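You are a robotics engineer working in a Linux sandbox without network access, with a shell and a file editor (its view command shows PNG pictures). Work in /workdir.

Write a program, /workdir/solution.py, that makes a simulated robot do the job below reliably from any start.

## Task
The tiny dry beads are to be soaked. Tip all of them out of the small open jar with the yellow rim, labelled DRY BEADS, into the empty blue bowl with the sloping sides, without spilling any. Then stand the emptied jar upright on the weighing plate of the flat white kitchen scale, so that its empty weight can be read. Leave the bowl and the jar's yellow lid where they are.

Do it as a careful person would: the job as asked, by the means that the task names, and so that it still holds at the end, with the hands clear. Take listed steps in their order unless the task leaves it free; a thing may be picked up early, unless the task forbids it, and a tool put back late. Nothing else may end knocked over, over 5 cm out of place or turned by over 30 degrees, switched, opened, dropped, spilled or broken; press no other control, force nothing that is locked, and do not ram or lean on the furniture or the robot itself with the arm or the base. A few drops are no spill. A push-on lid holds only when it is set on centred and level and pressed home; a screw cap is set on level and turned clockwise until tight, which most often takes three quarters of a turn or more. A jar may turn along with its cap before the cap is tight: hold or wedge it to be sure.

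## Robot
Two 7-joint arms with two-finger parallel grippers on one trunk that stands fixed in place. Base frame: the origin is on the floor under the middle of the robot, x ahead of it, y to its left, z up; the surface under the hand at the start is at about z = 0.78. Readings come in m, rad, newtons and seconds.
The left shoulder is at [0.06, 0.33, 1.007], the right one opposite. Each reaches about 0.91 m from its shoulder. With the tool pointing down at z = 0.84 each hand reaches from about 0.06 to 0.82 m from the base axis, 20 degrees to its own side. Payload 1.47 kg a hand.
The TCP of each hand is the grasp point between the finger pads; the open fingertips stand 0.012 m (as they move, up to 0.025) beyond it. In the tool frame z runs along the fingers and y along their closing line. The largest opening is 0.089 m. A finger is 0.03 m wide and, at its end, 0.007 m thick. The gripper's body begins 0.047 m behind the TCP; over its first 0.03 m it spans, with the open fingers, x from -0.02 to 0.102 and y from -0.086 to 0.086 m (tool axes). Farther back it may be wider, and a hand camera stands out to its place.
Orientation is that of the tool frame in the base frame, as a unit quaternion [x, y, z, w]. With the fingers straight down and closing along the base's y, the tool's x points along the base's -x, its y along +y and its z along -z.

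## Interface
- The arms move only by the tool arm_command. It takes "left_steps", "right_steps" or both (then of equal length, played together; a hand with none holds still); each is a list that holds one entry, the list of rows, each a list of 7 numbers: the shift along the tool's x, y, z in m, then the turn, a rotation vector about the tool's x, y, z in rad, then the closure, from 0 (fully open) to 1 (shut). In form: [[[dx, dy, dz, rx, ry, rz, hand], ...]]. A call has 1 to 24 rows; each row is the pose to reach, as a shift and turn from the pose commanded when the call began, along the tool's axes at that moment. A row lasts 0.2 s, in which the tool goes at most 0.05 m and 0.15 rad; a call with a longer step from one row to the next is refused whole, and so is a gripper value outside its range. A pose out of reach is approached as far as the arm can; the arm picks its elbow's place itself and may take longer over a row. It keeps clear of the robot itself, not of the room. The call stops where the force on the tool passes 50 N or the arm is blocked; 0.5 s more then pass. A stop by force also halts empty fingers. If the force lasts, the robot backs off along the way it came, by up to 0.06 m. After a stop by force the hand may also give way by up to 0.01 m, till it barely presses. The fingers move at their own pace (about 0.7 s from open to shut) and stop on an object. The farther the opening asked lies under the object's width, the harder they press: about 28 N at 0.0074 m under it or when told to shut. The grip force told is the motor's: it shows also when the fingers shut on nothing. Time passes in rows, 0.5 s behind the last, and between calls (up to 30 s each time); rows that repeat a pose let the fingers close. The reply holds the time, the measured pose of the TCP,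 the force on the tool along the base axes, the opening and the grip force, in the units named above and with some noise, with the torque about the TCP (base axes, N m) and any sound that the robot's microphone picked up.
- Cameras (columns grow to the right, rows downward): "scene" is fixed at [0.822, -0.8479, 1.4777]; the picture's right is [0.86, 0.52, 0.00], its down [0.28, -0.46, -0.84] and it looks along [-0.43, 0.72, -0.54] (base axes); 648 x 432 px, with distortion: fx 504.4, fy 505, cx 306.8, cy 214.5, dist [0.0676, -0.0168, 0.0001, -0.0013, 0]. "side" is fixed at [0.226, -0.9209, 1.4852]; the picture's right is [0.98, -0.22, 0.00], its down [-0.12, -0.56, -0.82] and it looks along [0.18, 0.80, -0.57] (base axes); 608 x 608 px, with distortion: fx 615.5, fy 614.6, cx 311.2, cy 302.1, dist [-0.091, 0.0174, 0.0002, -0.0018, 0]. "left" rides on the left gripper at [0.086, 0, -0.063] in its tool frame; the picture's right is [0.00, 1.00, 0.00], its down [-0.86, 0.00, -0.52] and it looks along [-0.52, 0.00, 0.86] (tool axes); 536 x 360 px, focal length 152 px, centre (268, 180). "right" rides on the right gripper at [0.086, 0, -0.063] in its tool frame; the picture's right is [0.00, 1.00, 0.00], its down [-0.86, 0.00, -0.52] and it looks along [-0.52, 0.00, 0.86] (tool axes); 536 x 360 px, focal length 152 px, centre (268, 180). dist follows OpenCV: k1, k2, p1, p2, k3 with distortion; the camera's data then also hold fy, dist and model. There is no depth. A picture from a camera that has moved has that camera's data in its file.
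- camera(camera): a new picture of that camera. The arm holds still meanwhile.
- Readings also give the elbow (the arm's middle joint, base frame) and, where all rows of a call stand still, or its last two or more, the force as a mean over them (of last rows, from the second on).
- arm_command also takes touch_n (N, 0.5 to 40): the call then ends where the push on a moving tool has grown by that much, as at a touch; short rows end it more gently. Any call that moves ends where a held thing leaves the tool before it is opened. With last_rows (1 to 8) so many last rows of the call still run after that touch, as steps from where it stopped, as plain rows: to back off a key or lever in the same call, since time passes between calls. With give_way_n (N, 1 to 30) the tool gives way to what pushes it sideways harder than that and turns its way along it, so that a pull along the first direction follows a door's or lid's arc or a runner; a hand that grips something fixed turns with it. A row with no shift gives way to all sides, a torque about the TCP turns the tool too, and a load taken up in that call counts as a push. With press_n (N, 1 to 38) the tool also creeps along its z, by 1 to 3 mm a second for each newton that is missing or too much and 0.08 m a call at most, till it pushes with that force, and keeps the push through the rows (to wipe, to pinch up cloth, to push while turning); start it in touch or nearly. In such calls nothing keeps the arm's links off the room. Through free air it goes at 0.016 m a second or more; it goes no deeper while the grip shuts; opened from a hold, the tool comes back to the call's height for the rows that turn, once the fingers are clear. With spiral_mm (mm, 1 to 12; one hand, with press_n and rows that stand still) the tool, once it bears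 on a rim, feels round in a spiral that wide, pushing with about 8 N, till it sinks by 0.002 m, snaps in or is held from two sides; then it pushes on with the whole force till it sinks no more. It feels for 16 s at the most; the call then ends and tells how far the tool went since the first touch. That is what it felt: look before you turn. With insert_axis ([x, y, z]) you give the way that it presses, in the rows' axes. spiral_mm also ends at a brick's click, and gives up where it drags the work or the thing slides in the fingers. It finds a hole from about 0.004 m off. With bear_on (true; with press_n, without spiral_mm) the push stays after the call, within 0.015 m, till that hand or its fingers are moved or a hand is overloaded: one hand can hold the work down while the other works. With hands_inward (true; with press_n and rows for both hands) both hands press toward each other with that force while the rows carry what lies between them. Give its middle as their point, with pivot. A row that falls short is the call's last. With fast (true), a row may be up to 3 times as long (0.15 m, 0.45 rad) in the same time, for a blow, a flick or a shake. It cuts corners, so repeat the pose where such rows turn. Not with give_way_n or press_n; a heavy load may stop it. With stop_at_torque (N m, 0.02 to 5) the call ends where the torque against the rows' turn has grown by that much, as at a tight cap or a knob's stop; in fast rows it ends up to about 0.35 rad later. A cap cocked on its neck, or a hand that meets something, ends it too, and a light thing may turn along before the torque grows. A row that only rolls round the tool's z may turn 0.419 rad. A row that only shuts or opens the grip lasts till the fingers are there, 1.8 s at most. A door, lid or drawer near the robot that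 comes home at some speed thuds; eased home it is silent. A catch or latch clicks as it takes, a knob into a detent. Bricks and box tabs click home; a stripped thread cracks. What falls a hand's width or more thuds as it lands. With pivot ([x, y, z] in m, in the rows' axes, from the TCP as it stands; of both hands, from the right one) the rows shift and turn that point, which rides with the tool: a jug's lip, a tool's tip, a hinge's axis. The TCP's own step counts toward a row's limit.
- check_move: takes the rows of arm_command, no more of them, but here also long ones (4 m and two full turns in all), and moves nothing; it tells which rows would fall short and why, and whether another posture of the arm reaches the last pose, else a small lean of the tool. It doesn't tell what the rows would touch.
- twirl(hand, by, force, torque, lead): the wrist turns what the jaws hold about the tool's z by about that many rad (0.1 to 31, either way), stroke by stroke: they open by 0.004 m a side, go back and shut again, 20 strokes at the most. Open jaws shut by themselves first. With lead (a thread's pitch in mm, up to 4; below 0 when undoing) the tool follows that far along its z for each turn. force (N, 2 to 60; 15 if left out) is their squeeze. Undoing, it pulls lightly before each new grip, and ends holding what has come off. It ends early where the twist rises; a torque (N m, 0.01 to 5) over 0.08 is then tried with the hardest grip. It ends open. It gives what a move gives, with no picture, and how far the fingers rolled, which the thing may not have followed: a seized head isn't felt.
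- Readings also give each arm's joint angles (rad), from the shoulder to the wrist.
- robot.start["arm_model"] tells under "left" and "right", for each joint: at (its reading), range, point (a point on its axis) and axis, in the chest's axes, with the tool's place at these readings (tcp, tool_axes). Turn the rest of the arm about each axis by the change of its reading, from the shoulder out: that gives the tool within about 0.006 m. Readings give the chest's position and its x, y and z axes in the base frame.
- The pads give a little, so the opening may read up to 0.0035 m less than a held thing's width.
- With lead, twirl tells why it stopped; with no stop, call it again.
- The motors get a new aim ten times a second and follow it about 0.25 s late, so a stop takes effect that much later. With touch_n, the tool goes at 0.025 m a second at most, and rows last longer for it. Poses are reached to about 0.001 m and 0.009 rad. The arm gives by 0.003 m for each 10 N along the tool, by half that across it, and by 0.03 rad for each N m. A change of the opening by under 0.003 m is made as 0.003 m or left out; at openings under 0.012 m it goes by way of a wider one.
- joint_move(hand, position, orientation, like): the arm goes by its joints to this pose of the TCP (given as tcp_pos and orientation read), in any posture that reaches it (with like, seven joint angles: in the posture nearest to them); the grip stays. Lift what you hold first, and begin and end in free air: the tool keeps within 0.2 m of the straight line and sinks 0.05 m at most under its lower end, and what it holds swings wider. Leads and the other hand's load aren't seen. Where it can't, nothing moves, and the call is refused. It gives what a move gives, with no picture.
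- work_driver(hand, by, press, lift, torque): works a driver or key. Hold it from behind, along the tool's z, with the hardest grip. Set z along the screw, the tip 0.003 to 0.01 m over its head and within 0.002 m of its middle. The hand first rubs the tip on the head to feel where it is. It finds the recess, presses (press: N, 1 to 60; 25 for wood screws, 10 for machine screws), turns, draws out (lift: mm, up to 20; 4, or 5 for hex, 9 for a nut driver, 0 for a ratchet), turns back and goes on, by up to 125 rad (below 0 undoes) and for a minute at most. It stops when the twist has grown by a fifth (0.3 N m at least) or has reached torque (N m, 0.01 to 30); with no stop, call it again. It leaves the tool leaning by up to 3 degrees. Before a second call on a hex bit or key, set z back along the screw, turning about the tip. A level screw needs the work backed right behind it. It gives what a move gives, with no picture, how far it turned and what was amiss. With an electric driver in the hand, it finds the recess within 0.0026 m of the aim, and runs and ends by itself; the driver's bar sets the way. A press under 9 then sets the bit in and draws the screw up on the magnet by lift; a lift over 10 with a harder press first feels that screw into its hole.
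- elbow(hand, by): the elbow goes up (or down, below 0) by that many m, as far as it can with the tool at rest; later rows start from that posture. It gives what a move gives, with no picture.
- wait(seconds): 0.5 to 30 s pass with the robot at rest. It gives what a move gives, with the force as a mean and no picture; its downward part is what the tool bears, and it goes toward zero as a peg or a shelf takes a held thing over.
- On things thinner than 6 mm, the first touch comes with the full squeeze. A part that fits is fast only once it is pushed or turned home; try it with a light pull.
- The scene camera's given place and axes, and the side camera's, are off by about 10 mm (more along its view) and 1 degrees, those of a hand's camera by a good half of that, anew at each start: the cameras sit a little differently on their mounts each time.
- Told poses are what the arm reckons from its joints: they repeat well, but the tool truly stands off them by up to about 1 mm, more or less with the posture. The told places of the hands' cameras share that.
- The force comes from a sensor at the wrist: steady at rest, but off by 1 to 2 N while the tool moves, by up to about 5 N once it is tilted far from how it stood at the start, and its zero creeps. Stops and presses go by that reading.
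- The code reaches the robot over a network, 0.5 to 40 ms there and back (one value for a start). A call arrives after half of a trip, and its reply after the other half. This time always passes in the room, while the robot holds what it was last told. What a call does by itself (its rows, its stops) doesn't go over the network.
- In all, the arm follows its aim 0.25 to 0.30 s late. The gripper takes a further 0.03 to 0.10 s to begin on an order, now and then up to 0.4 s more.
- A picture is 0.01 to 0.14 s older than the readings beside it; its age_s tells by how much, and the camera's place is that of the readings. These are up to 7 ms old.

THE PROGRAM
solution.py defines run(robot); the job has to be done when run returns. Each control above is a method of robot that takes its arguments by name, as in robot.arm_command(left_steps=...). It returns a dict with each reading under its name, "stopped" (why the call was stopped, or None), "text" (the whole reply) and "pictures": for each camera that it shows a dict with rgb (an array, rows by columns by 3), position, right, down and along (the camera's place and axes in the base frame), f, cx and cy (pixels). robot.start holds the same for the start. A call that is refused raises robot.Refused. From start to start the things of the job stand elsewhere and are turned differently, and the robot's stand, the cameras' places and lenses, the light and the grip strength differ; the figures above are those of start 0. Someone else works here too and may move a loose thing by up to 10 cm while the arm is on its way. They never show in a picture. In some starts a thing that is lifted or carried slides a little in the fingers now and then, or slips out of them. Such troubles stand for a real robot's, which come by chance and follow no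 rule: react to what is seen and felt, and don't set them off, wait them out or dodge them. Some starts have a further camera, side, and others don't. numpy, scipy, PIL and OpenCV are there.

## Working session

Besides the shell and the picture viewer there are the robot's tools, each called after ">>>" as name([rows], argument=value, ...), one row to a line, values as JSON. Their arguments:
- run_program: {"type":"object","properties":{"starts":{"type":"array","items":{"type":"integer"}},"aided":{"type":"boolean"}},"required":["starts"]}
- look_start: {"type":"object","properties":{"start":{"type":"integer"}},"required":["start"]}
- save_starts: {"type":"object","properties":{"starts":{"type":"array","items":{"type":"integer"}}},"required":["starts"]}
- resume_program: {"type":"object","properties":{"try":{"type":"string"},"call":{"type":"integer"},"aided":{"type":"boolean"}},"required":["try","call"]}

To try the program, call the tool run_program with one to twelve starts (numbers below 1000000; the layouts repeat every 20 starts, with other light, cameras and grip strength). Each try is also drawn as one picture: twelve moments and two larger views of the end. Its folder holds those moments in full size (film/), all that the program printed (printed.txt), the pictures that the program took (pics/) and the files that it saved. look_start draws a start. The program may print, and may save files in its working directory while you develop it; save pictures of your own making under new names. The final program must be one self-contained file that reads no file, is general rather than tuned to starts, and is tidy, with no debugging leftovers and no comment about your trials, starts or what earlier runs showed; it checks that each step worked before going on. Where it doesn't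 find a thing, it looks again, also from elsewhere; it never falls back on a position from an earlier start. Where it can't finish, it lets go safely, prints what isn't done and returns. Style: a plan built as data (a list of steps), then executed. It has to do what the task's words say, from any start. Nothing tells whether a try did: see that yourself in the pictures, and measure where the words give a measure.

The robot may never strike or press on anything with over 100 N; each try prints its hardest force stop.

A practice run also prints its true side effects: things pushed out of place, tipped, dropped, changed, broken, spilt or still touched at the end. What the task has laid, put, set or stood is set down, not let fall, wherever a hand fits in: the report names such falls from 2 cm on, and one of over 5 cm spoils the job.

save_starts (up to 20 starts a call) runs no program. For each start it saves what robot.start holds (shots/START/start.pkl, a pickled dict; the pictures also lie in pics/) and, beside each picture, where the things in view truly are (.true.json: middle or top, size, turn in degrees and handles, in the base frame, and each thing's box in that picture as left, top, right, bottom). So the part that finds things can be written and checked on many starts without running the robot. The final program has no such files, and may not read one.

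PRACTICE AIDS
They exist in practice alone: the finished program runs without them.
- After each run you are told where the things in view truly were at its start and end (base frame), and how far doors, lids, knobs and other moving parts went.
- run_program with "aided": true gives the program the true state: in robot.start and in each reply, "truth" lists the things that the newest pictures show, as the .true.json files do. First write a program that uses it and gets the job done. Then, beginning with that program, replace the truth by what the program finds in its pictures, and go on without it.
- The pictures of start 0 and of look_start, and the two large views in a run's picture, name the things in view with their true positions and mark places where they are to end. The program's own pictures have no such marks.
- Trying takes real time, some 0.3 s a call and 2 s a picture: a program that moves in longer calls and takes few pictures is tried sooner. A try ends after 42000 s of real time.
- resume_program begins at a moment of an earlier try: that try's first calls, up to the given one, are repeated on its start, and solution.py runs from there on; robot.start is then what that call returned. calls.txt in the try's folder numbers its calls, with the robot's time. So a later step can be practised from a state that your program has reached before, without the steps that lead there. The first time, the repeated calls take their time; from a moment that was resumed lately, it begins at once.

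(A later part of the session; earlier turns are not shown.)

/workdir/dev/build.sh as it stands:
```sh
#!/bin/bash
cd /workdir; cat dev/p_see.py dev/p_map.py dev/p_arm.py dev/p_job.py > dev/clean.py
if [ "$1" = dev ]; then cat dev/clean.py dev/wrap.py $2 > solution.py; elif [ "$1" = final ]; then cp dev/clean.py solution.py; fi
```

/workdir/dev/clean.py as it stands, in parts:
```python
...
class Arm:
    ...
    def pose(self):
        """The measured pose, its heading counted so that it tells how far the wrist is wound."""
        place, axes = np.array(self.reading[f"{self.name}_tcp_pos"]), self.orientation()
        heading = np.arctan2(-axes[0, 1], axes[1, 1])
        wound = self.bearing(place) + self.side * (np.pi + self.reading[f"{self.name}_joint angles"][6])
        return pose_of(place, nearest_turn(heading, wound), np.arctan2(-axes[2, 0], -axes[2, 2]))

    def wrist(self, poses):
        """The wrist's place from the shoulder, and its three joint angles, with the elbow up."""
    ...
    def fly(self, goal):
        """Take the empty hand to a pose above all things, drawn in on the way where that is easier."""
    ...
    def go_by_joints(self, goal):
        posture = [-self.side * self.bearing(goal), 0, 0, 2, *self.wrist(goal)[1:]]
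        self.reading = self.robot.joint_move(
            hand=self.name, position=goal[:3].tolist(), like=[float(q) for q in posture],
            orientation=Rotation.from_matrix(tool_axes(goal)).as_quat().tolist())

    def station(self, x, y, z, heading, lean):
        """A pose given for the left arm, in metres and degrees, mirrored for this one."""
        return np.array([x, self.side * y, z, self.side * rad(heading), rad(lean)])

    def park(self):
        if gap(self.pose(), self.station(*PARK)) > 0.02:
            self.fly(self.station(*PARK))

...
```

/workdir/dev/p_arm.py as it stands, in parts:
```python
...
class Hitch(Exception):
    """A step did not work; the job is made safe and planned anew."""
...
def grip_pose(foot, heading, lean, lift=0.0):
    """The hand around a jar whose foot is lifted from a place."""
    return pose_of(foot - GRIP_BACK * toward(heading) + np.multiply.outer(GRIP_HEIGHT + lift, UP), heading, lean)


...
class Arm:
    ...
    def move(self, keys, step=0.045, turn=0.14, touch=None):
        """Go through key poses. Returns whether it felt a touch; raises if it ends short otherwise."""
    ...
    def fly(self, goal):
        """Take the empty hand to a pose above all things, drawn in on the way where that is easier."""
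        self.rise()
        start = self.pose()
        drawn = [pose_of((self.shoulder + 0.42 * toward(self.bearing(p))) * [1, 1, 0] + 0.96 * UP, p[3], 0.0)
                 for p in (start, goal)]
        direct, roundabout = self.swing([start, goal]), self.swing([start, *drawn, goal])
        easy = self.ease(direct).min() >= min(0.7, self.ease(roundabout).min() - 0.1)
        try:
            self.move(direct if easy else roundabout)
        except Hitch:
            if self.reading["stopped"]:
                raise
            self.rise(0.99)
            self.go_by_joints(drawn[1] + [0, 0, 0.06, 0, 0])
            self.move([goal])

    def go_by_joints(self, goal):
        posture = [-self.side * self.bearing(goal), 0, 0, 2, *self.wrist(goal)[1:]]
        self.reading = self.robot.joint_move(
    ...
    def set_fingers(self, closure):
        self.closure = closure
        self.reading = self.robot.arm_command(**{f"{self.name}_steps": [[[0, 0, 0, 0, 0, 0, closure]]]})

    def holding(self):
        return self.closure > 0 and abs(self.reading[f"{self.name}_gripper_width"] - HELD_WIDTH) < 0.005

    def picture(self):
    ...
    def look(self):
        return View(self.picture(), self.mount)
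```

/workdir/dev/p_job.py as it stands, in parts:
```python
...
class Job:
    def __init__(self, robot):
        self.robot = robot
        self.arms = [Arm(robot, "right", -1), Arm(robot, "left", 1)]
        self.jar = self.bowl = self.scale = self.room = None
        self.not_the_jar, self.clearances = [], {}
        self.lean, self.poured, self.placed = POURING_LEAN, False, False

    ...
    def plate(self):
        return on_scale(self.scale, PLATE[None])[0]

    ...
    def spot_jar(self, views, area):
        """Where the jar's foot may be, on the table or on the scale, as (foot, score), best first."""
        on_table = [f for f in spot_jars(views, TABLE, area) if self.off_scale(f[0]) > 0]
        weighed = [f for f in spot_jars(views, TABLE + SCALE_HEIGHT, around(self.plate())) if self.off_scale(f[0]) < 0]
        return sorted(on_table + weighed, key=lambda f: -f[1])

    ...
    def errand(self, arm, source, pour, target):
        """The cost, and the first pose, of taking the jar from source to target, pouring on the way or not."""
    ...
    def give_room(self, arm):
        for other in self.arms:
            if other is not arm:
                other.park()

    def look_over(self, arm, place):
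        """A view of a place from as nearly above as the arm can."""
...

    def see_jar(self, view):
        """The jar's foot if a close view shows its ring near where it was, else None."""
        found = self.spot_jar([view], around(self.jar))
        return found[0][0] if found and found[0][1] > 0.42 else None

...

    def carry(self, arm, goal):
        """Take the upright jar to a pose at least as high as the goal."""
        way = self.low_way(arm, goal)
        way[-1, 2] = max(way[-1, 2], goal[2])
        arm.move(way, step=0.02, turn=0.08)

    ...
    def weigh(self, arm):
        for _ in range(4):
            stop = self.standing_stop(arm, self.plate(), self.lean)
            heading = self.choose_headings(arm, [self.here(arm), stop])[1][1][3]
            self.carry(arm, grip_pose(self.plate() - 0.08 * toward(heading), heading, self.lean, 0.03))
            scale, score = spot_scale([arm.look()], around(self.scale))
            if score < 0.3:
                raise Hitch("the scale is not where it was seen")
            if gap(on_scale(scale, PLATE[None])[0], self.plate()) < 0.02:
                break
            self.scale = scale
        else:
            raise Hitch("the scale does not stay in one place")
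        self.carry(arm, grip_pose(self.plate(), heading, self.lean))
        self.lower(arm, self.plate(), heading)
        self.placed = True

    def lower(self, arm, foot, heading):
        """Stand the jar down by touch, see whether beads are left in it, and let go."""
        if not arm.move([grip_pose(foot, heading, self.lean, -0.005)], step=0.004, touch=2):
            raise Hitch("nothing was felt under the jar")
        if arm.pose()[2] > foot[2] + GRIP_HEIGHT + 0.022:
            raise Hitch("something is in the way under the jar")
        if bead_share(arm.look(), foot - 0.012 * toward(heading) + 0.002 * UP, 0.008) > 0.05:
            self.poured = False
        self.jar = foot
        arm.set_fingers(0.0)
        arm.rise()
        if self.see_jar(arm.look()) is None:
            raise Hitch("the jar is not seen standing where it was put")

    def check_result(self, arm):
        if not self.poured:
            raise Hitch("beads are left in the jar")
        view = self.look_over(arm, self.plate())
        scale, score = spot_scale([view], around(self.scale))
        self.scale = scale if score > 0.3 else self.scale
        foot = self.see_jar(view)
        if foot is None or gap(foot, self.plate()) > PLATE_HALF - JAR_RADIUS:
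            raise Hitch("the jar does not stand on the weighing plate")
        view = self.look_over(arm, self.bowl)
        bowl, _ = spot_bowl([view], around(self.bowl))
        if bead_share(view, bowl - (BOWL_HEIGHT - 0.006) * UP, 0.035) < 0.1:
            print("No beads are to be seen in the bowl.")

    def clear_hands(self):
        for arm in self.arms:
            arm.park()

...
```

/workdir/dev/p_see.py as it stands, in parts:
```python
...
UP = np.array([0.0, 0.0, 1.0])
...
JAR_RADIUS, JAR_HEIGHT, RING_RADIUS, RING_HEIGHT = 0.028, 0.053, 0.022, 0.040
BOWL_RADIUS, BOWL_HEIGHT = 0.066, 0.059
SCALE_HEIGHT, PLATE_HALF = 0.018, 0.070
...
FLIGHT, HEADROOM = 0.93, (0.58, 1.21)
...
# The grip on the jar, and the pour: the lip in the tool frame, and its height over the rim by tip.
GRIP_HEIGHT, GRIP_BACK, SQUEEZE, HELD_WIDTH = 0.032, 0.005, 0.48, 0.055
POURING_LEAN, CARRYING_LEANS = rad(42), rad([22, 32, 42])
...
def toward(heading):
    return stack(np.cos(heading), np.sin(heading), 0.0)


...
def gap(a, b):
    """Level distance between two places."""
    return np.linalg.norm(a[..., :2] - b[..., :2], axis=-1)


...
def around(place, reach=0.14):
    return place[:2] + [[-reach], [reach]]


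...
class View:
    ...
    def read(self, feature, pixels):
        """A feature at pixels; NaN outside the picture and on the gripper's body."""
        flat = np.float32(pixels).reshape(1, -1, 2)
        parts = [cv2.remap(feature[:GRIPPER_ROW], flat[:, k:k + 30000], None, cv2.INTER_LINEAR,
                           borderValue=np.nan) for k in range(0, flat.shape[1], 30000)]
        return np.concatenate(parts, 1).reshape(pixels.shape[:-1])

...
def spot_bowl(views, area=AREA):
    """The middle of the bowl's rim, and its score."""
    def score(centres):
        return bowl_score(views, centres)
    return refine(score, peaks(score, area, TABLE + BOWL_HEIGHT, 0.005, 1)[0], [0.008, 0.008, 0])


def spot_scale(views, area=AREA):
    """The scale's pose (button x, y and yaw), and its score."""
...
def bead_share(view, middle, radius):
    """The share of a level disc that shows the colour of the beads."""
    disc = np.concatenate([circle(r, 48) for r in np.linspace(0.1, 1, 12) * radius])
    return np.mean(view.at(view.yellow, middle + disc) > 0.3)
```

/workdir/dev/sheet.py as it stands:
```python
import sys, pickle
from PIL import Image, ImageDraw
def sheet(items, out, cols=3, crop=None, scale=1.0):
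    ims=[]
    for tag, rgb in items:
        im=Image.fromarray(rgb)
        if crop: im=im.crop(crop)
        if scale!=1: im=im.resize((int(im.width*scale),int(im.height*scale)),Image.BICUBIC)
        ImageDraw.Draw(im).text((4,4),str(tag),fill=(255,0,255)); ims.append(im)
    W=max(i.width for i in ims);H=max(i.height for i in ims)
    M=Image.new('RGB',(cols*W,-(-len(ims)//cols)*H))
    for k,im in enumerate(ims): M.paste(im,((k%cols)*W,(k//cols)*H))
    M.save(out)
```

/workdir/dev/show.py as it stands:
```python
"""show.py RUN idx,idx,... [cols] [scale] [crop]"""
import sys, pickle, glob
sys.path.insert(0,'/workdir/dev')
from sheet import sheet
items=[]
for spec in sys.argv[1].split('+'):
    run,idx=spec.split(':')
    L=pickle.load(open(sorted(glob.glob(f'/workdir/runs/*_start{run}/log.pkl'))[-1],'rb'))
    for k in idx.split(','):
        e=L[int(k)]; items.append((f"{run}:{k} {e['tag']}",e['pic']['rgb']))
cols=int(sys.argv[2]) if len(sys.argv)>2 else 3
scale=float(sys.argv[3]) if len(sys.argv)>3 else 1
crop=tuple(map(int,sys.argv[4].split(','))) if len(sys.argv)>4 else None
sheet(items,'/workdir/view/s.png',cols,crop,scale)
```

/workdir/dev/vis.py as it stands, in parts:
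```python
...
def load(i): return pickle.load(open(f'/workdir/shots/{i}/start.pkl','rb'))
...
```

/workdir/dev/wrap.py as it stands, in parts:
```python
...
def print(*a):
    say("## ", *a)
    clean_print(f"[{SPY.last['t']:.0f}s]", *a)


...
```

View /workdir/view/s.png

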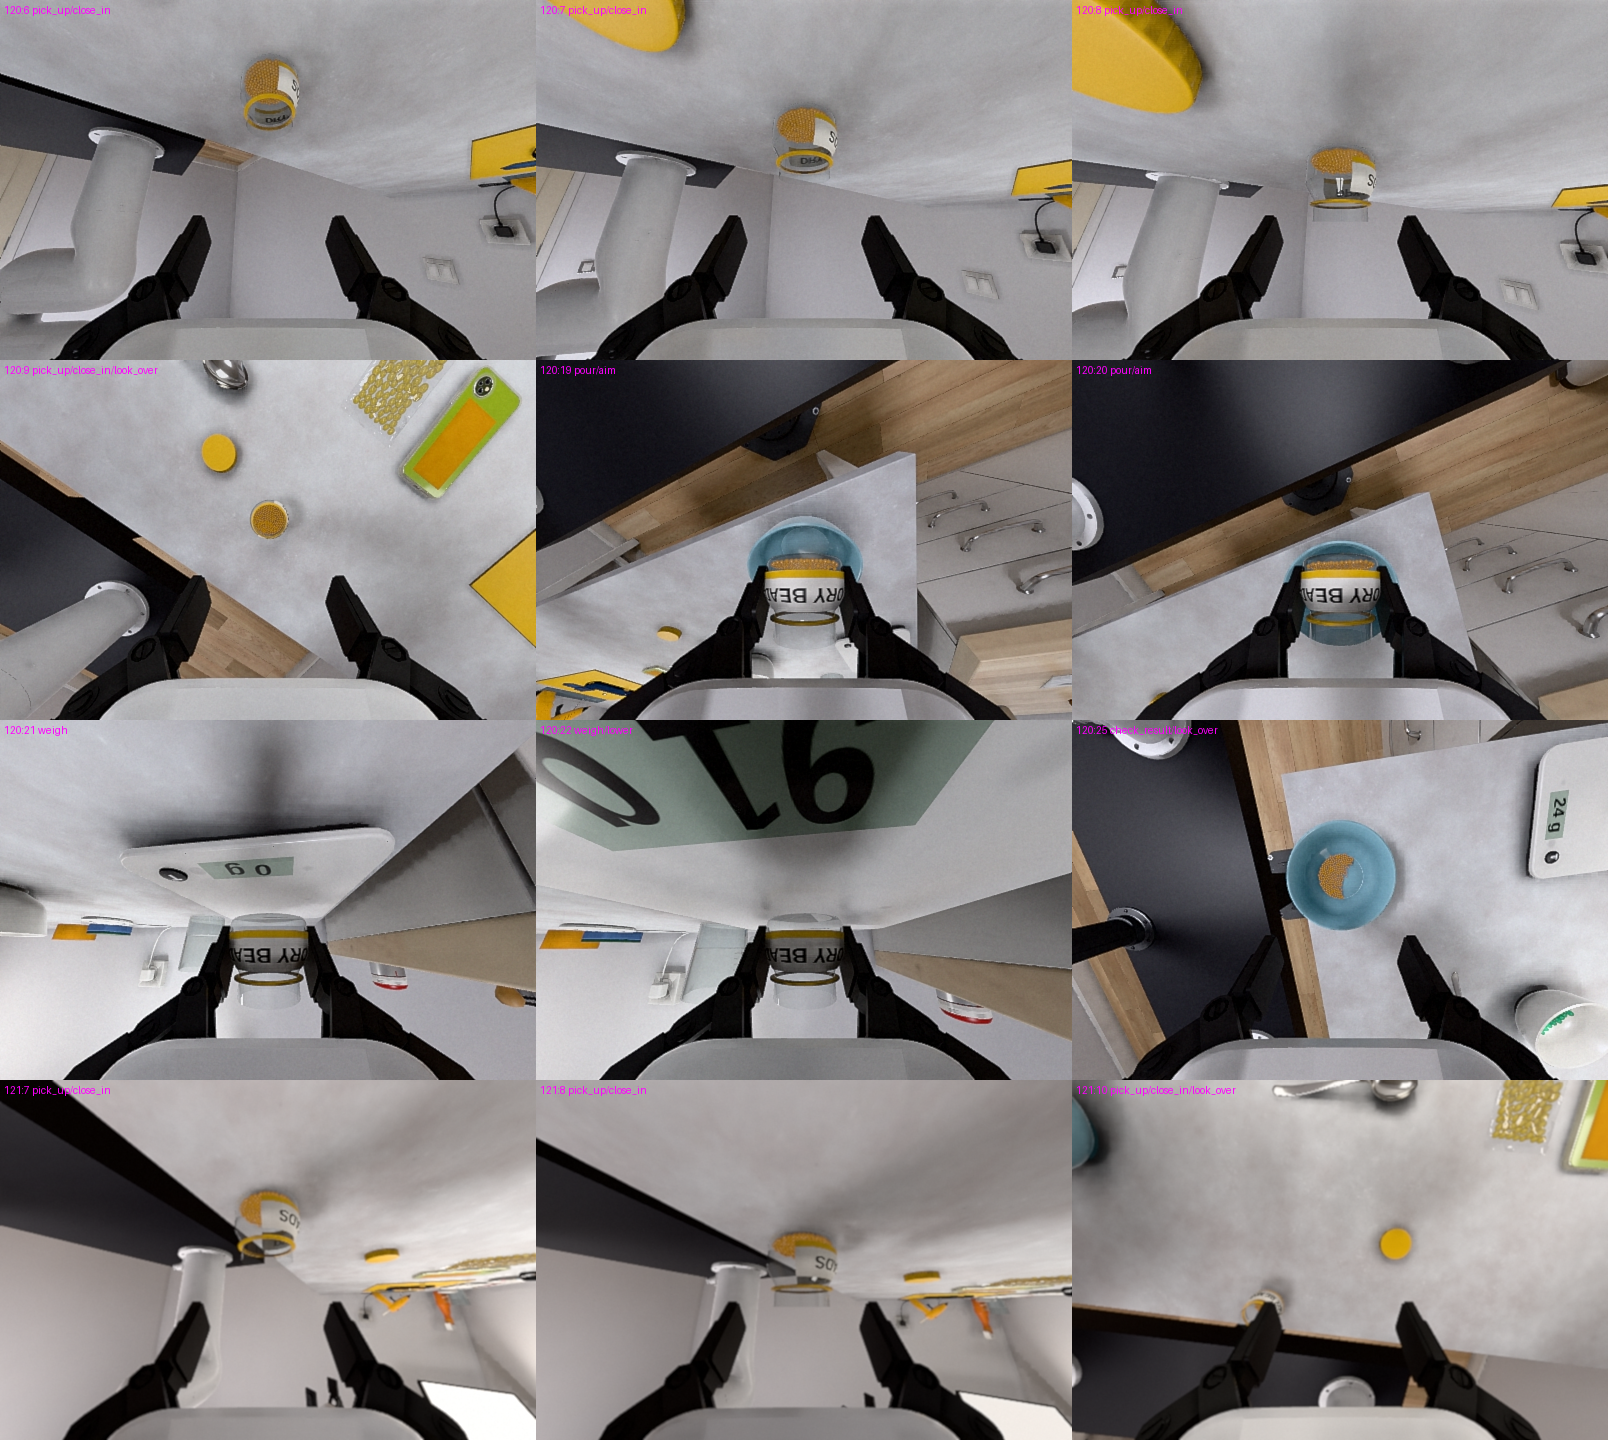

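```bash
cd /workdir && python3 dev/show.py 120:23,24 2 3 130,40,410,260; grep -n "out of reach" -B4 runs/009_start121/trace.txt | cut -c1-330 | head -20
```

```text
200-146  267.8 l  pick_up/close_in: [ 0.3   -0.154  0.848] hd 247 ln 42 w 0.0887 ease 1.08  
201-147        PIC 59 left pick_up/close_in
202-             spot_jar [ 0.425 -0.274  0.78 ] err [ 125.5  -116.25] scores 0.71 0.43 0.18 0.17
203-148  269.2 l  pick_up/rise: [ 0.3   -0.154  0.93 ] hd 248 ln 42 w 0.0887 ease 1.28  
204:149  271.4 l  pick_up/close_in/fly: [ 0.408 -0.256  0.93 ] hd 254 ln 42 w 0.0887 ease 1.37   left hand out of reach, approached as far as the arm can: row 8 (row 8: joint 1 at its end (1 is at the shoulder); short by 0.023 m and 0.017 rad)
205:150  272.4 l  pick_up/close_in/fly/rise: [ 0.409 -0.255  0.95 ] hd 254 ln 42 w 0.0887 ease 1.44   left hand out of reach, approached as far as the arm can: row 2 (row 2: joint 1 at its end (1 is at the shoulder); short by 0.02 m and 0.0 rad)
206:##  Could not pick up the jar: the left hand did not get there: out of reach.
--
234-172  323.2 l  pick_up/close_in: [ 0.3   -0.156  0.847] hd 248 ln 42 w 0.0887 ease 1.08  
235-173        PIC 68 left pick_up/close_in
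236-             spot_jar [ 0.422 -0.268  0.78 ] err [ 123.417 -109.917] scores 0.74 0.45 0.18 0.17
237-174  324.8 l  pick_up/rise: [ 0.3   -0.156  0.931] hd 247 ln 42 w 0.0887 ease 1.30  
238:175  327.1 l  pick_up/close_in/fly: [ 0.416 -0.255  0.93 ] hd 255 ln 42 w 0.0887 ease 1.36   left hand out of reach, approached as far as the arm can: row 8 (row 8: joint 1 at its end (1 is at the shoulder); short by 0.011 m and 0.0 rad)
--
247-181  333.9 l  pick_up/close_in: [ 0.302 -0.154  0.847] hd 248 ln 42 w 0.0887 ease 1.08  
248-182        PIC 72 left pick_up/close_in
249-             spot_jar [ 0.424 -0.262  0.78 ] err [ 124.917 -103.917] scores 0.74 0.45 0.18 0.17
250-183  335.3 l  pick_up/rise: [ 0.302 -0.153  0.93 ] hd 248 ln 42 w 0.0887 ease 1.30  
251:184  337.6 l  pick_up/close_in/fly: [ 0.418 -0.254  0.929] hd 254 ln 42 w 0.0887 ease 1.40   left hand out of reach, approached as far as the arm can: row 8 (row 8: joint 1 at its end (1 is at the shoulder); short by 0.008 m and 0.0 rad)
--
```

View /workdir/view/s.png

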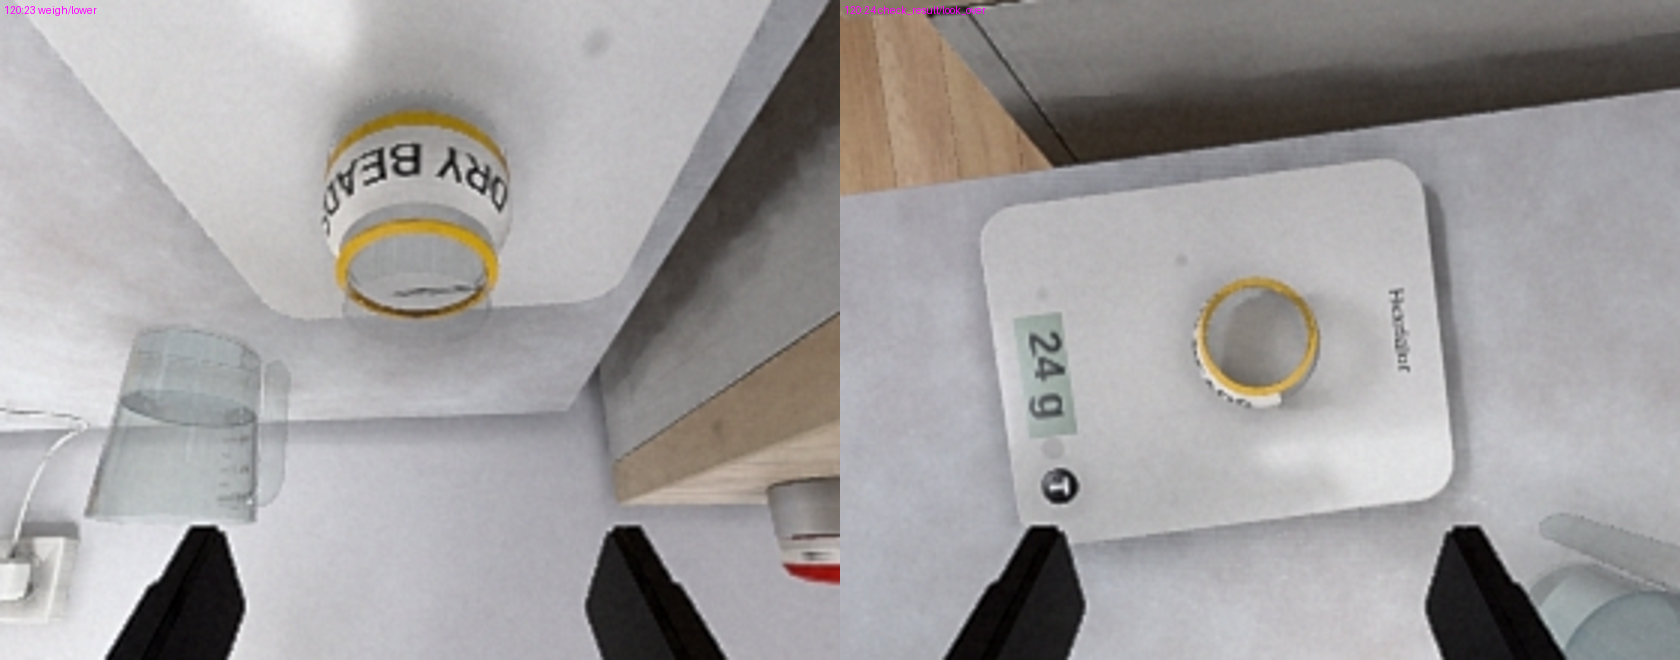

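```bash
cd /workdir && python3 - <<'EOF'
import pickle,glob,numpy as np,sys
sys.path.insert(0,'dev')
np.set_printoptions(precision=3,suppress=True,linewidth=200)
L=pickle.load(open('runs/009_start121/log.pkl','rb'))
s=pickle.load(open(glob.glob('shots/0/start.pkl')[0],'rb'))
for h in('left','right'):
    m=s['arm_model'][h]
    for k,v in m.items():
        if isinstance(v,list) and isinstance(v[0],dict):
            for j in v: print(h,j)
        else: print(h,k,v)
from clean import *
class R: start=None
for e in L[:30]:
    h=e['cam']; a=Arm(R,h,1 if h=='left' else -1); a.reading=e['last']; p=a.pose(); w,t,b,r=a.wrist(p)
    print(h,p[:3],np.degrees(p[3:]).round(),np.array(e['last'][h+'_joint angles']),'model',np.array([-a.side*np.arctan2(w[1],w[0]),t,b,r]))
EOF
```

```text
left at [0.57544, -0.12584, 0.13875, 1.82928, 0.01815, 1.43815, -2.43159]
left range [[-3.05433, 3.05433], [-2.02458, 2.05949], [-3.05433, 3.05433], [-0.05236, 3.15905], [-3.05433, 3.05433], [-1.65806, 3.10669], [-3.05433, 3.05433]]
left point [[0.06, 0.33, 0.0], [0.06, 0.33, 0.0], [0.0291, 0.35, 0.2907], [0.0685, 0.3159, 0.2972], [0.3326, 0.0866, 0.3284], [0.3326, 0.0866, 0.3284], [0.3901, 0.0371, 0.2313]]
left axis [[0.0, 0.0, -1.0], [0.5442, 0.839, 0.0], [0.1053, -0.0683, -0.9921], [0.6541, 0.7562, 0.0174], [-0.7511, 0.6466, 0.1333], [0.6524, 0.7579, -0.0005], [0.0011, -0.0002, 1.0]]
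left slides [False, False, False, False, False, False, False]
left tcp [0.39, 0.0371, 0.0815]
left tool_axes [[-1.0, 0.0007, 0.0011], [0.0007, 1.0, 0.0002], [-0.0011, 0.0002, -1.0]]
right at [1.17722, -0.62814, -0.45605, 1.98863, -0.26442, 1.72561, -2.3836]
right range [[-3.05433, 3.05433], [-2.02458, 2.05949], [-3.05433, 3.05433], [-0.05236, 3.15905], [-3.05433, 3.05433], [-1.65806, 3.10669], [-3.05433, 3.05433]]
right point [[0.06, -0.33, 0.0], [0.06, -0.33, 0.0], [-0.006, -0.489, 0.2371], [0.0299, -0.4627, 0.2648], [0.2814, -0.2527, 0.3914], [0.2814, -0.2527, 0.3914], [0.3365, -0.2005, 0.2944]]
right axis [[0.0, 0.0, 1.0], [-0.9235, 0.3835, 0.0], [-0.2254, -0.5427, 0.8091], [-0.6925, 0.6734, 0.2588], [0.7178, 0.679, 0.1539], [-0.6873, 0.7264, 0.0005], [-0.0005, 0.0003, -1.0]]
right slides [False, False, False, False, False, False, False]
right tcp [0.3365, -0.2004, 0.1446]
right tool_axes [[-1.0, 0.0003, 0.0005], [0.0003, 1.0, 0.0003], [-0.0005, 0.0003, -1.0]]
right [ 0.419 -0.339  1.02 ] [-90. -10.] [ 0.559 -0.476 -0.578  2.276 -0.084  1.272 -1.51 ] model [-0.132  0.179  1.283 -1.755]
right [ 0.58  -0.161  1.001] [-180.  -25.] [ 0.473 -0.028 -0.119  2.126 -0.251  0.644  0.529] model [ 0.354 -0.249  0.647  0.527]
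right [ 0.42 -0.08  1.02] [-90. -10.] [ 0.761 -0.215 -0.208  2.142  0.115  1.115 -1.063] model [ 0.534  0.169  1.128 -1.105]
left [0.419 0.339 1.021] [ 89. -10.] [ 0.524 -0.468 -0.548  2.274 -0.066  1.272 -1.536] model [-0.132  0.18   1.289 -1.765]
left [0.581 0.162 1.   ] [180. -25.] [ 0.438 -0.026 -0.087  2.126 -0.257  0.642  0.531] model [ 0.352 -0.253  0.641  0.531]
left [0.42  0.08  1.022] [ 90. -10.] [ 0.649 -0.209 -0.106  2.136  0.145  1.124 -1.086] model [ 0.533  0.171  1.131 -1.107]
left [ 0.299 -0.152  0.93 ] [248.  42.] [0.848 0.094 0.093 2.201 1.047 0.71  1.333] model [0.938 1.054 0.72  1.333]
left [ 0.301 -0.153  0.882] [247.  42.] [0.841 0.194 0.113 2.21  1.155 0.646 1.194] model [0.948 1.171 0.668 1.188]
left [ 0.302 -0.153  0.847] [247.  42.] [0.834 0.276 0.129 2.199 1.222 0.609 1.103] model [0.956 1.254 0.635 1.088]
left [ 0.424 -0.259  0.93 ] [255.  42.] [0.874 0.548 0.016 1.585 0.899 0.756 1.597] model [0.886 0.91  0.756 1.588]
left [ 0.373 -0.271  0.932] [188. -20.] [ 1.286  0.707 -0.143  1.192 -0.264  1.175  1.41 ] model [ 1.195 -0.362  1.185  1.457]
right [ 0.42  -0.342  1.019] [-90. -10.] [ 0.583 -0.487 -0.599  2.279 -0.103  1.269 -1.497] model [-0.137  0.176  1.279 -1.756]
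right [ 0.578 -0.158  1.   ] [-180.  -25.] [ 0.504 -0.031 -0.145  2.131 -0.255  0.642  0.524] model [ 0.359 -0.247  0.64   0.52 ]
right [ 0.421 -0.08   1.022] [-90. -10.] [ 0.707 -0.204 -0.161  2.128  0.133  1.127 -1.07 ] model [ 0.534  0.168  1.131 -1.097]
left [0.42 0.34 1.02] [ 90. -10.] [ 0.749 -0.546 -0.719  2.272 -0.187  1.286 -1.419] model [-0.132  0.177  1.284 -1.76 ]
left [0.58  0.161 1.   ] [180. -25.] [ 0.665 -0.028 -0.311  2.122 -0.257  0.651  0.532] model [ 0.354 -0.247  0.649  0.526]
left [0.419 0.08  1.02 ] [ 90. -10.] [ 0.942 -0.23  -0.372  2.143  0.07   1.112 -1.026] model [ 0.534  0.17   1.128 -1.106]
left [ 0.3   -0.152  0.93 ] [248.  42.] [ 1.031  0.096 -0.096  2.197  1.061  0.726  1.332] model [0.938 1.05  0.72  1.336]
left [ 0.301 -0.153  0.882] [248.  42.] [ 1.087  0.195 -0.145  2.204  1.194  0.688  1.182] model [0.95  1.169 0.665 1.193]
left [ 0.301 -0.153  0.847] [248.  42.] [ 1.07   0.276 -0.122  2.196  1.288  0.663  1.073] model [0.956 1.262 0.635 1.083]
left [ 0.423 -0.25   0.931] [255.  42.] [ 1.035  0.531 -0.202  1.614  1.035  0.82   1.513] model [0.877 0.926 0.76  1.559]
left [ 0.3   -0.154  0.929] [248.  42.] [ 1.084  0.099 -0.143  2.199  1.079  0.717  1.325] model [0.942 1.061 0.711 1.335]
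left [ 0.301 -0.154  0.882] [247.  42.] [ 1.066  0.199 -0.122  2.197  1.182  0.686  1.192] model [0.951 1.16  0.664 1.201]
left [ 0.301 -0.153  0.847] [247.  42.] [ 1.049  0.274 -0.098  2.197  1.288  0.658  1.068] model [0.955 1.261 0.639 1.081]
left [ 0.423 -0.248  0.93 ] [255.  42.] [ 1.028  0.529 -0.197  1.618  1.028  0.824  1.522] model [0.877 0.926 0.756 1.558]
left [ 0.299 -0.153  0.93 ] [248.  42.] [ 1.077  0.098 -0.138  2.196  1.061  0.723  1.333] model [0.942 1.044 0.716 1.345]
left [ 0.302 -0.153  0.881] [247.  42.] [ 1.056  0.201 -0.115  2.199  1.19   0.688  1.182] model [0.948 1.169 0.667 1.191]
left [ 0.301 -0.153  0.847] [247.  42.] [ 1.042  0.276 -0.093  2.197  1.283  0.66   1.075] model [0.957 1.263 0.636 1.082]
left [ 0.423 -0.257  0.93 ] [255.  42.] [ 1.033  0.553 -0.195  1.581  1.025  0.827  1.539] model [0.884 0.915 0.758 1.578]
right [ 0.42 -0.34  1.02] [-90. -10.] [ 0.592 -0.482 -0.607  2.269 -0.093  1.276 -1.499] model [-0.138  0.184  1.284 -1.757]
```

```bash
cd /workdir && python3 - <<'EOF'
import pickle,glob,numpy as np,sys
sys.path.insert(0,'dev')
np.set_printoptions(precision=3,suppress=True,linewidth=200)
L=pickle.load(open('runs/009_start121/log.pkl','rb'))
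from clean import *
class R: start=None
for k,e in list(enumerate(L))[30:75]:
    h=e['cam']; a=Arm(R,h,1 if h=='left' else -1); a.reading=e['last']; p=a.pose(); w,t,b,r=a.wrist(p)
    print(k,h,p[:3],np.degrees(p[3:]).round(),np.array(e['last'][h+'_joint angles']),e['last'][h+'_elbow'])
EOF
```

```text
30 right [ 0.579 -0.16   1.001] [-180.  -25.] [ 0.501 -0.037 -0.145  2.136 -0.257  0.637  0.525] [0.0999, -0.3171, 1.3019]
31 right [ 0.42  -0.08   1.021] [-90. -10.] [ 0.709 -0.208 -0.161  2.133  0.133  1.124 -1.07 ] [0.0579, -0.3431, 1.304]
32 left [0.42 0.34 1.02] [ 90. -10.] [ 1.143 -0.815 -0.953  2.246 -0.478  1.398 -1.14 ] [0.019, 0.523, 1.2299]
33 left [0.58 0.16 1.  ] [180. -25.] [ 1.117 -0.037 -0.756  2.124 -0.279  0.649  0.541] [0.104, 0.3209, 1.301]
34 left [0.42 0.08 1.02] [ 90. -10.] [ 1.48  -0.325 -0.84   2.135 -0.115  1.122 -0.871] [0.0931, 0.394, 1.2961]
35 left [ 0.301 -0.153  0.93 ] [248.  42.] [ 1.597  0.133 -0.689  2.182  1.131  0.794  1.295] [0.091, 0.2499, 1.2921]
36 left [ 0.3   -0.153  0.882] [247.  42.] [ 1.602  0.251 -0.695  2.192  1.297  0.796  1.138] [0.0899, 0.2169, 1.281]
37 left [ 0.301 -0.152  0.847] [248.  42.] [ 1.56   0.335 -0.653  2.194  1.412  0.798  1.031] [0.0928, 0.195, 1.27]
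38 left [ 0.421 -0.243  0.928] [255.  42.] [ 1.379  0.604 -0.67   1.623  1.276  0.993  1.433] [0.13, 0.1389, 1.2249]
39 left [ 0.301 -0.153  0.931] [248.  42.] [ 1.623  0.127 -0.709  2.187  1.122  0.778  1.302] [0.0899, 0.252, 1.2931]
40 left [ 0.302 -0.153  0.881] [247.  42.] [ 1.566  0.251 -0.663  2.189  1.29   0.801  1.136] [0.093, 0.2171, 1.28]
41 left [ 0.301 -0.153  0.847] [248.  42.] [ 1.569  0.342 -0.663  2.187  1.414  0.81   1.035] [0.093, 0.1929, 1.269]
42 left [ 0.421 -0.245  0.931] [255.  42.] [ 1.382  0.611 -0.675  1.611  1.276  1.     1.435] [0.13, 0.1379, 1.2241]
43 left [ 0.3   -0.154  0.928] [248.  42.] [ 1.632  0.136 -0.716  2.185  1.14   0.782  1.292] [0.0899, 0.249, 1.2919]
44 left [ 0.301 -0.152  0.882] [248.  42.] [ 1.635  0.255 -0.733  2.197  1.309  0.803  1.134] [0.0881, 0.2159, 1.2809]
45 left [ 0.301 -0.154  0.847] [247.  42.] [ 1.588  0.349 -0.686  2.183  1.414  0.822  1.031] [0.091, 0.1909, 1.268]
46 left [ 0.424 -0.253  0.93 ] [255.  42.] [ 1.382  0.641 -0.686  1.573  1.285  1.014  1.454] [0.132, 0.132, 1.2179]
47 right [ 0.42 -0.34  1.02] [-90. -10.] [ 0.609 -0.492 -0.616  2.278 -0.113  1.269 -1.482] [-0.0052, -0.4121, 1.2851]
48 right [ 0.58  -0.161  1.002] [-180.  -25.] [ 0.527 -0.03  -0.173  2.124 -0.25   0.648  0.527] [0.1021, -0.3161, 1.3011]
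49 right [ 0.419 -0.081  1.02 ] [-90. -10.] [ 0.735 -0.213 -0.185  2.138  0.12   1.124 -1.07 ] [0.0578, -0.3449, 1.304]
50 left [0.42  0.339 1.02 ] [ 90. -10.] [ 1.497 -1.25  -0.979  2.201 -0.815  1.7   -0.819] [0.0841, 0.6011, 1.1272]
51 left [0.581 0.162 1.001] [180. -25.] [ 1.988 -0.518 -1.442  2.059 -0.932  0.93   0.972] [0.164, 0.436, 1.265]
52 left [0.418 0.08  1.02 ] [ 90. -10.] [ 2.136 -0.96  -1.14   2.086 -0.777  1.417 -0.36 ] [0.222, 0.4972, 1.1932]
53 left [ 0.301 -0.152  0.93 ] [248.  42.] [ 2.73  -0.485 -1.702  2.267  0.344  0.426  1.803] [0.2121, 0.3399, 1.2631]
54 left [ 0.3   -0.154  0.883] [248.  42.] [ 2.878 -0.571 -1.857  2.293  0.316  0.307  1.759] [0.2381, 0.326, 1.246]
55 left [ 0.301 -0.155  0.846] [248.  42.] [ 2.962 -0.654 -1.955  2.304  0.291  0.215  1.714] [0.26, 0.317, 1.227]
56 left [ 0.42  -0.241  0.93 ] [255.  42.] [ 3.061 -1.033 -1.864  1.702 -0.599  0.604  2.475] [0.323, 0.3007, 1.1442]
57 left [ 0.3   -0.154  0.93 ] [247.  42.] [ 2.672 -0.937 -1.63   2.246 -0.613  0.483  2.489] [0.296, 0.3912, 1.178]
58 left [ 0.302 -0.153  0.882] [247.  42.] [ 2.744 -0.956 -1.77   2.264 -0.675  0.384  2.473] [0.3061, 0.3781, 1.1682]
59 left [ 0.3   -0.154  0.848] [247.  42.] [ 2.81  -0.974 -1.874  2.262 -0.696  0.314  2.459] [0.3139, 0.3638, 1.1591]
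60 right [ 0.419 -0.34   1.02 ] [-90. -10.] [ 0.618 -0.496 -0.625  2.272 -0.112  1.278 -1.489] [-0.005, -0.4141, 1.285]
61 right [ 0.58  -0.161  1.001] [-180.  -25.] [ 0.52  -0.03  -0.166  2.126 -0.255  0.644  0.529] [0.1019, -0.3159, 1.3011]
62 right [ 0.42 -0.08  1.02] [-90. -10.] [ 0.812 -0.215 -0.253  2.138  0.103  1.119 -1.051] [0.0609, -0.3481, 1.3041]
63 left [0.42 0.34 1.02] [ 90. -10.] [ 1.66  -1.464 -0.92   2.169 -0.949  1.892 -0.684] [0.1279, 0.6129, 1.0701]
64 left [0.58  0.161 1.001] [180. -25.] [ 2.124 -0.963 -1.314  2.023 -1.314  1.307  1.131] [0.2258, 0.5009, 1.185]
65 left [0.42  0.079 1.02 ] [ 90. -10.] [ 2.295 -1.21  -1.087  2.049 -0.983  1.628 -0.211] [0.271, 0.4981, 1.1331]
66 left [ 0.3   -0.153  0.93 ] [248.  42.] [ 2.681 -0.747 -1.655  2.276 -0.246  0.405  2.231] [0.2642, 0.373, 1.219]
67 left [ 0.301 -0.153  0.882] [248.  42.] [ 2.786 -0.78  -1.806  2.3   -0.269  0.297  2.182] [0.2791, 0.3569, 1.2072]
68 left [ 0.3   -0.156  0.847] [248.  42.] [ 2.876 -0.812 -1.92   2.295 -0.283  0.232  2.157] [0.2899, 0.3409, 1.1962]
69 left [ 0.416 -0.255  0.93 ] [255.  42.] [ 3.058 -1.354 -1.614  1.616 -1.07   0.826  2.709] [0.3502, 0.3021, 1.067]
70 left [ 0.3   -0.154  0.93 ] [247.  42.] [ 2.688 -1.318 -1.517  2.183 -1.101  0.77   2.789] [0.337, 0.407, 1.0831]
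71 left [ 0.301 -0.154  0.882] [248.  42.] [ 2.702 -1.354 -1.634  2.197 -1.187  0.688  2.791] [0.3421, 0.405, 1.067]
72 left [ 0.302 -0.154  0.847] [248.  42.] [ 2.716 -1.389 -1.714  2.197 -1.279  0.641  2.8  ] [0.345, 0.4019, 1.053]
73 left [ 0.418 -0.254  0.929] [254.  42.] [ 3.063 -1.372 -1.597  1.597 -1.077  0.864  2.697] [0.351, 0.3001, 1.0631]
74 left [ 0.301 -0.154  0.929] [248.  42.] [ 2.683 -1.351 -1.511  2.19  -1.141  0.775  2.813] [0.3391, 0.4099, 1.0742]
```

```bash
cd /workdir && grep -n "PIC 52 \|PIC 53 " runs/009_start121/trace.txt; sed -n 128,140p runs/009_start121/calls.txt | cut -c1-150; cat > dev/x_elbow.py <<'EOF'
def run(robot):
    a = Arm(robot, "left", 1)
    def show(tag):
        print(tag, a.reading["t"], a.pose().round(3), a.reading["left_joint angles"], a.reading["left_elbow"])
    show("start")
    a.reading = robot.elbow(hand="left", by=0.2); show("elbow"); print(a.reading["text"][-200:])
    a.fly(a.station(0.42, 0.34, 1.02, 90, -10)); show("fly")
    a.reading = robot.elbow(hand="left", by=0.2); show("elbow")
    a.park(); show("park")
    a.reading = robot.elbow(hand="left", by=0.2); show("elbow")
    a.go_by_joints(a.pose()); show("joints")
    a.fly(a.station(0.42, 0.08, 1.02, 90, -10)); show("fly")
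EOF
cat dev/clean.py dev/x_elbow.py > solution.py
```

```text
175:131        PIC 52 left survey
182:134        PIC 53 left pick_up/close_in
128 237.8 s arm_command
129 237.8 s camera
130 241.5 s arm_command
131 241.5 s camera
132 249.6 s arm_command
133 252.5 s arm_command
134 252.5 s camera
135 255.0 s arm_command
136 255.1 s camera
137 257.1 s arm_command
138 257.1 s camera
139 258.5 s arm_command
140 260.9 s arm_command
```

>>> resume_program(try="009_start121", call=133, aided=true)

```text
start 121: the program ran to its end; ended at 270 s after 8 calls; force stops 0; side effects: none; picture: runs/010_start121/film.png
truly, at the start (base frame, m): dry beads jar middle [0.299, -0.158, 0.806], turned 66.0 degrees; soaking bowl middle [0.519, 0.135, 0.81], turned -126.0 degrees; kitchen scale pan top [0.835, 0.09, 0.798], turned -90.0 degrees; dry beads jar lid middle [0.43, -0.35, 0.786], turned -90.0 degrees
truly, at the end (base frame, m): dry beads jar middle [0.299, -0.158, 0.806], turned 66.0 degrees; soaking bowl middle [0.519, 0.135, 0.81], turned -126.0 degrees; kitchen scale pan top [0.835, 0.09, 0.798], turned -90.0 degrees; dry beads jar lid middle [0.43, -0.35, 0.786], turned -90.0 degrees; kitchen scale tare button middle [0.731, 0.035, 0.799], slid to -0.0 (shut 0.0, open 0.002)
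truly, parts that move: kitchen scale tare button slides from 0 (shut) to 2 (open) mm: -0 at the start, -0 to -0 on the way, -0 at the end; dial turns from 0 (shut) to 355 (open) degrees: 0 at the start, 0 to 0 on the way, 0 at the end; top craft drawer unit drawer slides from 0 (shut) to 365 (open) mm: 0 at the start, 0 to 0 on the way, 0 at the end; ink pad lid turns from 0 (shut) to 176 (open) degrees: 176 at the start, 176 to 176 on the way, 176 at the end
start 252.5 [ 0.301 -0.152  0.93   4.322  0.731] [2.73, -0.485, -1.702, 2.267, 0.344, 0.426, 1.803] [0.212, 0.34, 1.2629]
elbow 253.8 [ 0.3   -0.153  0.93   4.323  0.733] [2.976, -0.215, -1.984, 2.222, 0.827, 0.576, 1.471] [0.1499, 0.296, 1.2889]
les: [0.082, -0.674, -0.597, 2.183, -0.36, 1.545, -0.92]
right_elbow: [-0.0859, -0.3718, 1.2629]
chest position: [0.0001, 0.0001, 1.007]
chest axes: [[1.0, 0.0, 0.0], [0.0, 1.0, 0.0], [0.0, 0.0, 1.0]]
fly 259.8 [ 0.42   0.34   1.02   1.573 -0.176] [1.363, -1.086, -0.993, 2.225, -0.702, 1.56, -0.93] [0.0521, 0.58, 1.1689]
elbow 261.5 [ 0.419  0.339  1.02   1.571 -0.177] [0.276, -0.421, -0.346, 2.281, 0.038, 1.262, -1.625] [-0.007, 0.367, 1.2949]
park 263.7 [2.890e-01 5.600e-01 1.081e+00 2.624e+00 1.000e-03] [-0.19, -0.592, -0.429, 2.192, -0.236, 1.496, -1.054] [-0.0659, 0.3279, 1.2769]
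elbow 264.7 [2.900e-01 5.600e-01 1.081e+00 2.618e+00 2.000e-03] [-0.387, -0.55, -0.29, 2.197, -0.154, 1.475, -1.145] [-0.0481, 0.302, 1.2828]
joints 265.9 [2.900e-01 5.600e-01 1.081e+00 2.618e+00 2.000e-03] [-0.77, -0.52, -0.01, 2.199, -0.007, 1.463, -1.302] [-0.012, 0.261, 1.287]
fly 269.6 [ 0.42   0.079  1.02   1.575 -0.173] [-0.162, -0.251, 0.632, 2.119, 0.332, 1.171, -1.227] [0.0339, 0.2939, 1.301]
```

```bash
cd /workdir && python3 - <<'EOF'
import re
p='dev/p_arm.py'; s=open(p).read()
s=s.replace("""            self.go_by_joints(drawn[1] + [0, 0, 0.06, 0, 0])
            self.move([goal])
""","""            self.go_by_joints(drawn[1] + [0, 0, 0.06, 0, 0])
            self.move([goal])
        if abs(np.sin(self.reading[f"{self.name}_joint angles"][1:3]).prod()) > 0.2:
            self.reading = self.robot.elbow(hand=self.name, by=0.1)
""")
s=s.replace("""        return self.closure > 0 and abs(self.reading[f"{self.name}_gripper_width"] - HELD_WIDTH) < 0.005
""","""        return self.closure > 0 and self.width() > EMPTY_WIDTH

    def width(self):
        return self.reading[f"{self.name}_gripper_width"]
""")
open(p,'w').write(s)
p='dev/p_see.py'; s=open(p).read()
s=s.replace("GRIP_HEIGHT, GRIP_BACK, SQUEEZE, HELD_WIDTH = 0.032, 0.005, 0.48, 0.055","GRIP_HEIGHT, GRIP_BACK, SQUEEZE, HELD_WIDTH, EMPTY_WIDTH = 0.032, 0.005, 0.48, 0.055, 0.048")
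open(p,'w').write(s)
p='dev/p_job.py'; s=open(p).read()
a=s.index("    def see_jar(self, view):"); b=s.index("    def carry(self, arm, goal):")
s=s[:a]+'''    def see_jar(self, view, reach=0.14):
        """The likeliest foot of the jar within reach of where it was, and its score."""
        found = [f for f in self.spot_jar([view], around(self.jar, reach)) if gap(f[0], self.jar) < 1.5 * reach]
        return found[0] if found else (self.jar, 0.0)

    def pick_up(self, arm, pour, target):
        self.give_room(arm)
        for _ in range(6):
            _, pose = self.errand(arm, self.jar, pour, self.plate() if target is None else target)
            if self.close_in(arm, *pose[3:]):
                break
        else:
            raise Hitch("the jar does not stay in one place")
        self.lean = pose[4]
        if arm.move([grip_pose(self.jar, *pose[3:])], step=0.01, touch=3):
            raise Hitch("the hand met something beside the jar")
        arm.set_fingers(SQUEEZE)
        if abs(arm.width() - HELD_WIDTH) > 0.005:
            arm.set_fingers(0.0)
            raise Hitch("the fingers did not close on the jar")

    def close_in(self, arm, heading, lean):
        """Come down over the jar in stages; False if it turns out to stand elsewhere."""
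        expected = self.jar
        arm.fly(grip_pose(expected, heading, lean, FLIGHT - expected[2] - GRIP_HEIGHT))
        self.jar, score = self.see_jar(arm.look())
        if gap(self.jar, expected) > 0.02 and score > 0.2:
            return False
        if score < 0.42:
            self.not_the_jar.append(expected)
            raise Hitch("the jar is not where it was seen")
        for lift in (0.075, 0.045):
            if arm.move([grip_pose(self.jar, heading, lean, lift)], step=0.015, touch=3):
                raise Hitch("the hand met something over the jar")
            foot, score = self.see_jar(arm.look(), 0.01)
            if score < 0.25 or gap(foot, self.jar) > 0.008:
                return False
        return True

'''+s[b:]
s=s.replace('''        self.lower(arm, self.plate(), heading)
        self.placed = True
''','''        self.lower(arm, self.plate(), heading)
''')
s=s.replace("self.lean, self.poured, self.placed = POURING_LEAN, False, False","self.lean, self.poured = POURING_LEAN, False")
s=s.replace('''"""Stand the jar down by touch, see whether beads are left in it, and let go."""''','''"""Stand the jar down by touch, let go, and see that it stays standing."""''')
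s=s.replace('''        if bead_share(arm.look(), foot - 0.012 * toward(heading) + 0.002 * UP, 0.008) > 0.05:
            self.poured = False
''','')
s=s.replace('''        if self.see_jar(arm.look()) is None:
            raise Hitch("the jar is not seen standing where it was put")''','''        self.jar, score = self.see_jar(arm.look(), 0.03)
        if score < 0.35:
            raise Hitch("the jar is not seen standing where it was put")''')
a=s.index("    def check_result(self, arm):"); b=s.index("    def clear_hands(self):")
s=s[:a]+'''    def check_result(self, arm):
        view = self.look_over(arm, self.jar)
        scale, score = spot_scale([view], around(self.scale))
        self.scale = scale if score > 0.3 else self.scale
        self.jar, score = self.see_jar(view, 0.03)
        if bead_share(view, self.jar + RING_HEIGHT * UP, 0.012) > 0.02:
            self.poured = False
            raise Hitch("beads are left in the jar")
        if score < 0.35 or gap(self.jar, self.plate()) > PLATE_HALF - JAR_RADIUS:
            raise Hitch("the jar does not stand on the weighing plate")
        view = self.look_over(arm, self.bowl)
        bowl, _ = spot_bowl([view], around(self.bowl))
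        if bead_share(view, bowl - (BOWL_HEIGHT - 0.006) * UP, 0.035) < 0.1:
            print("No beads are to be seen in the bowl.")

'''+s[b:]
open(p,'w').write(s)
EOF
dev/build.sh dev && python3 -c "import solution"
```

```text
(no output)
```

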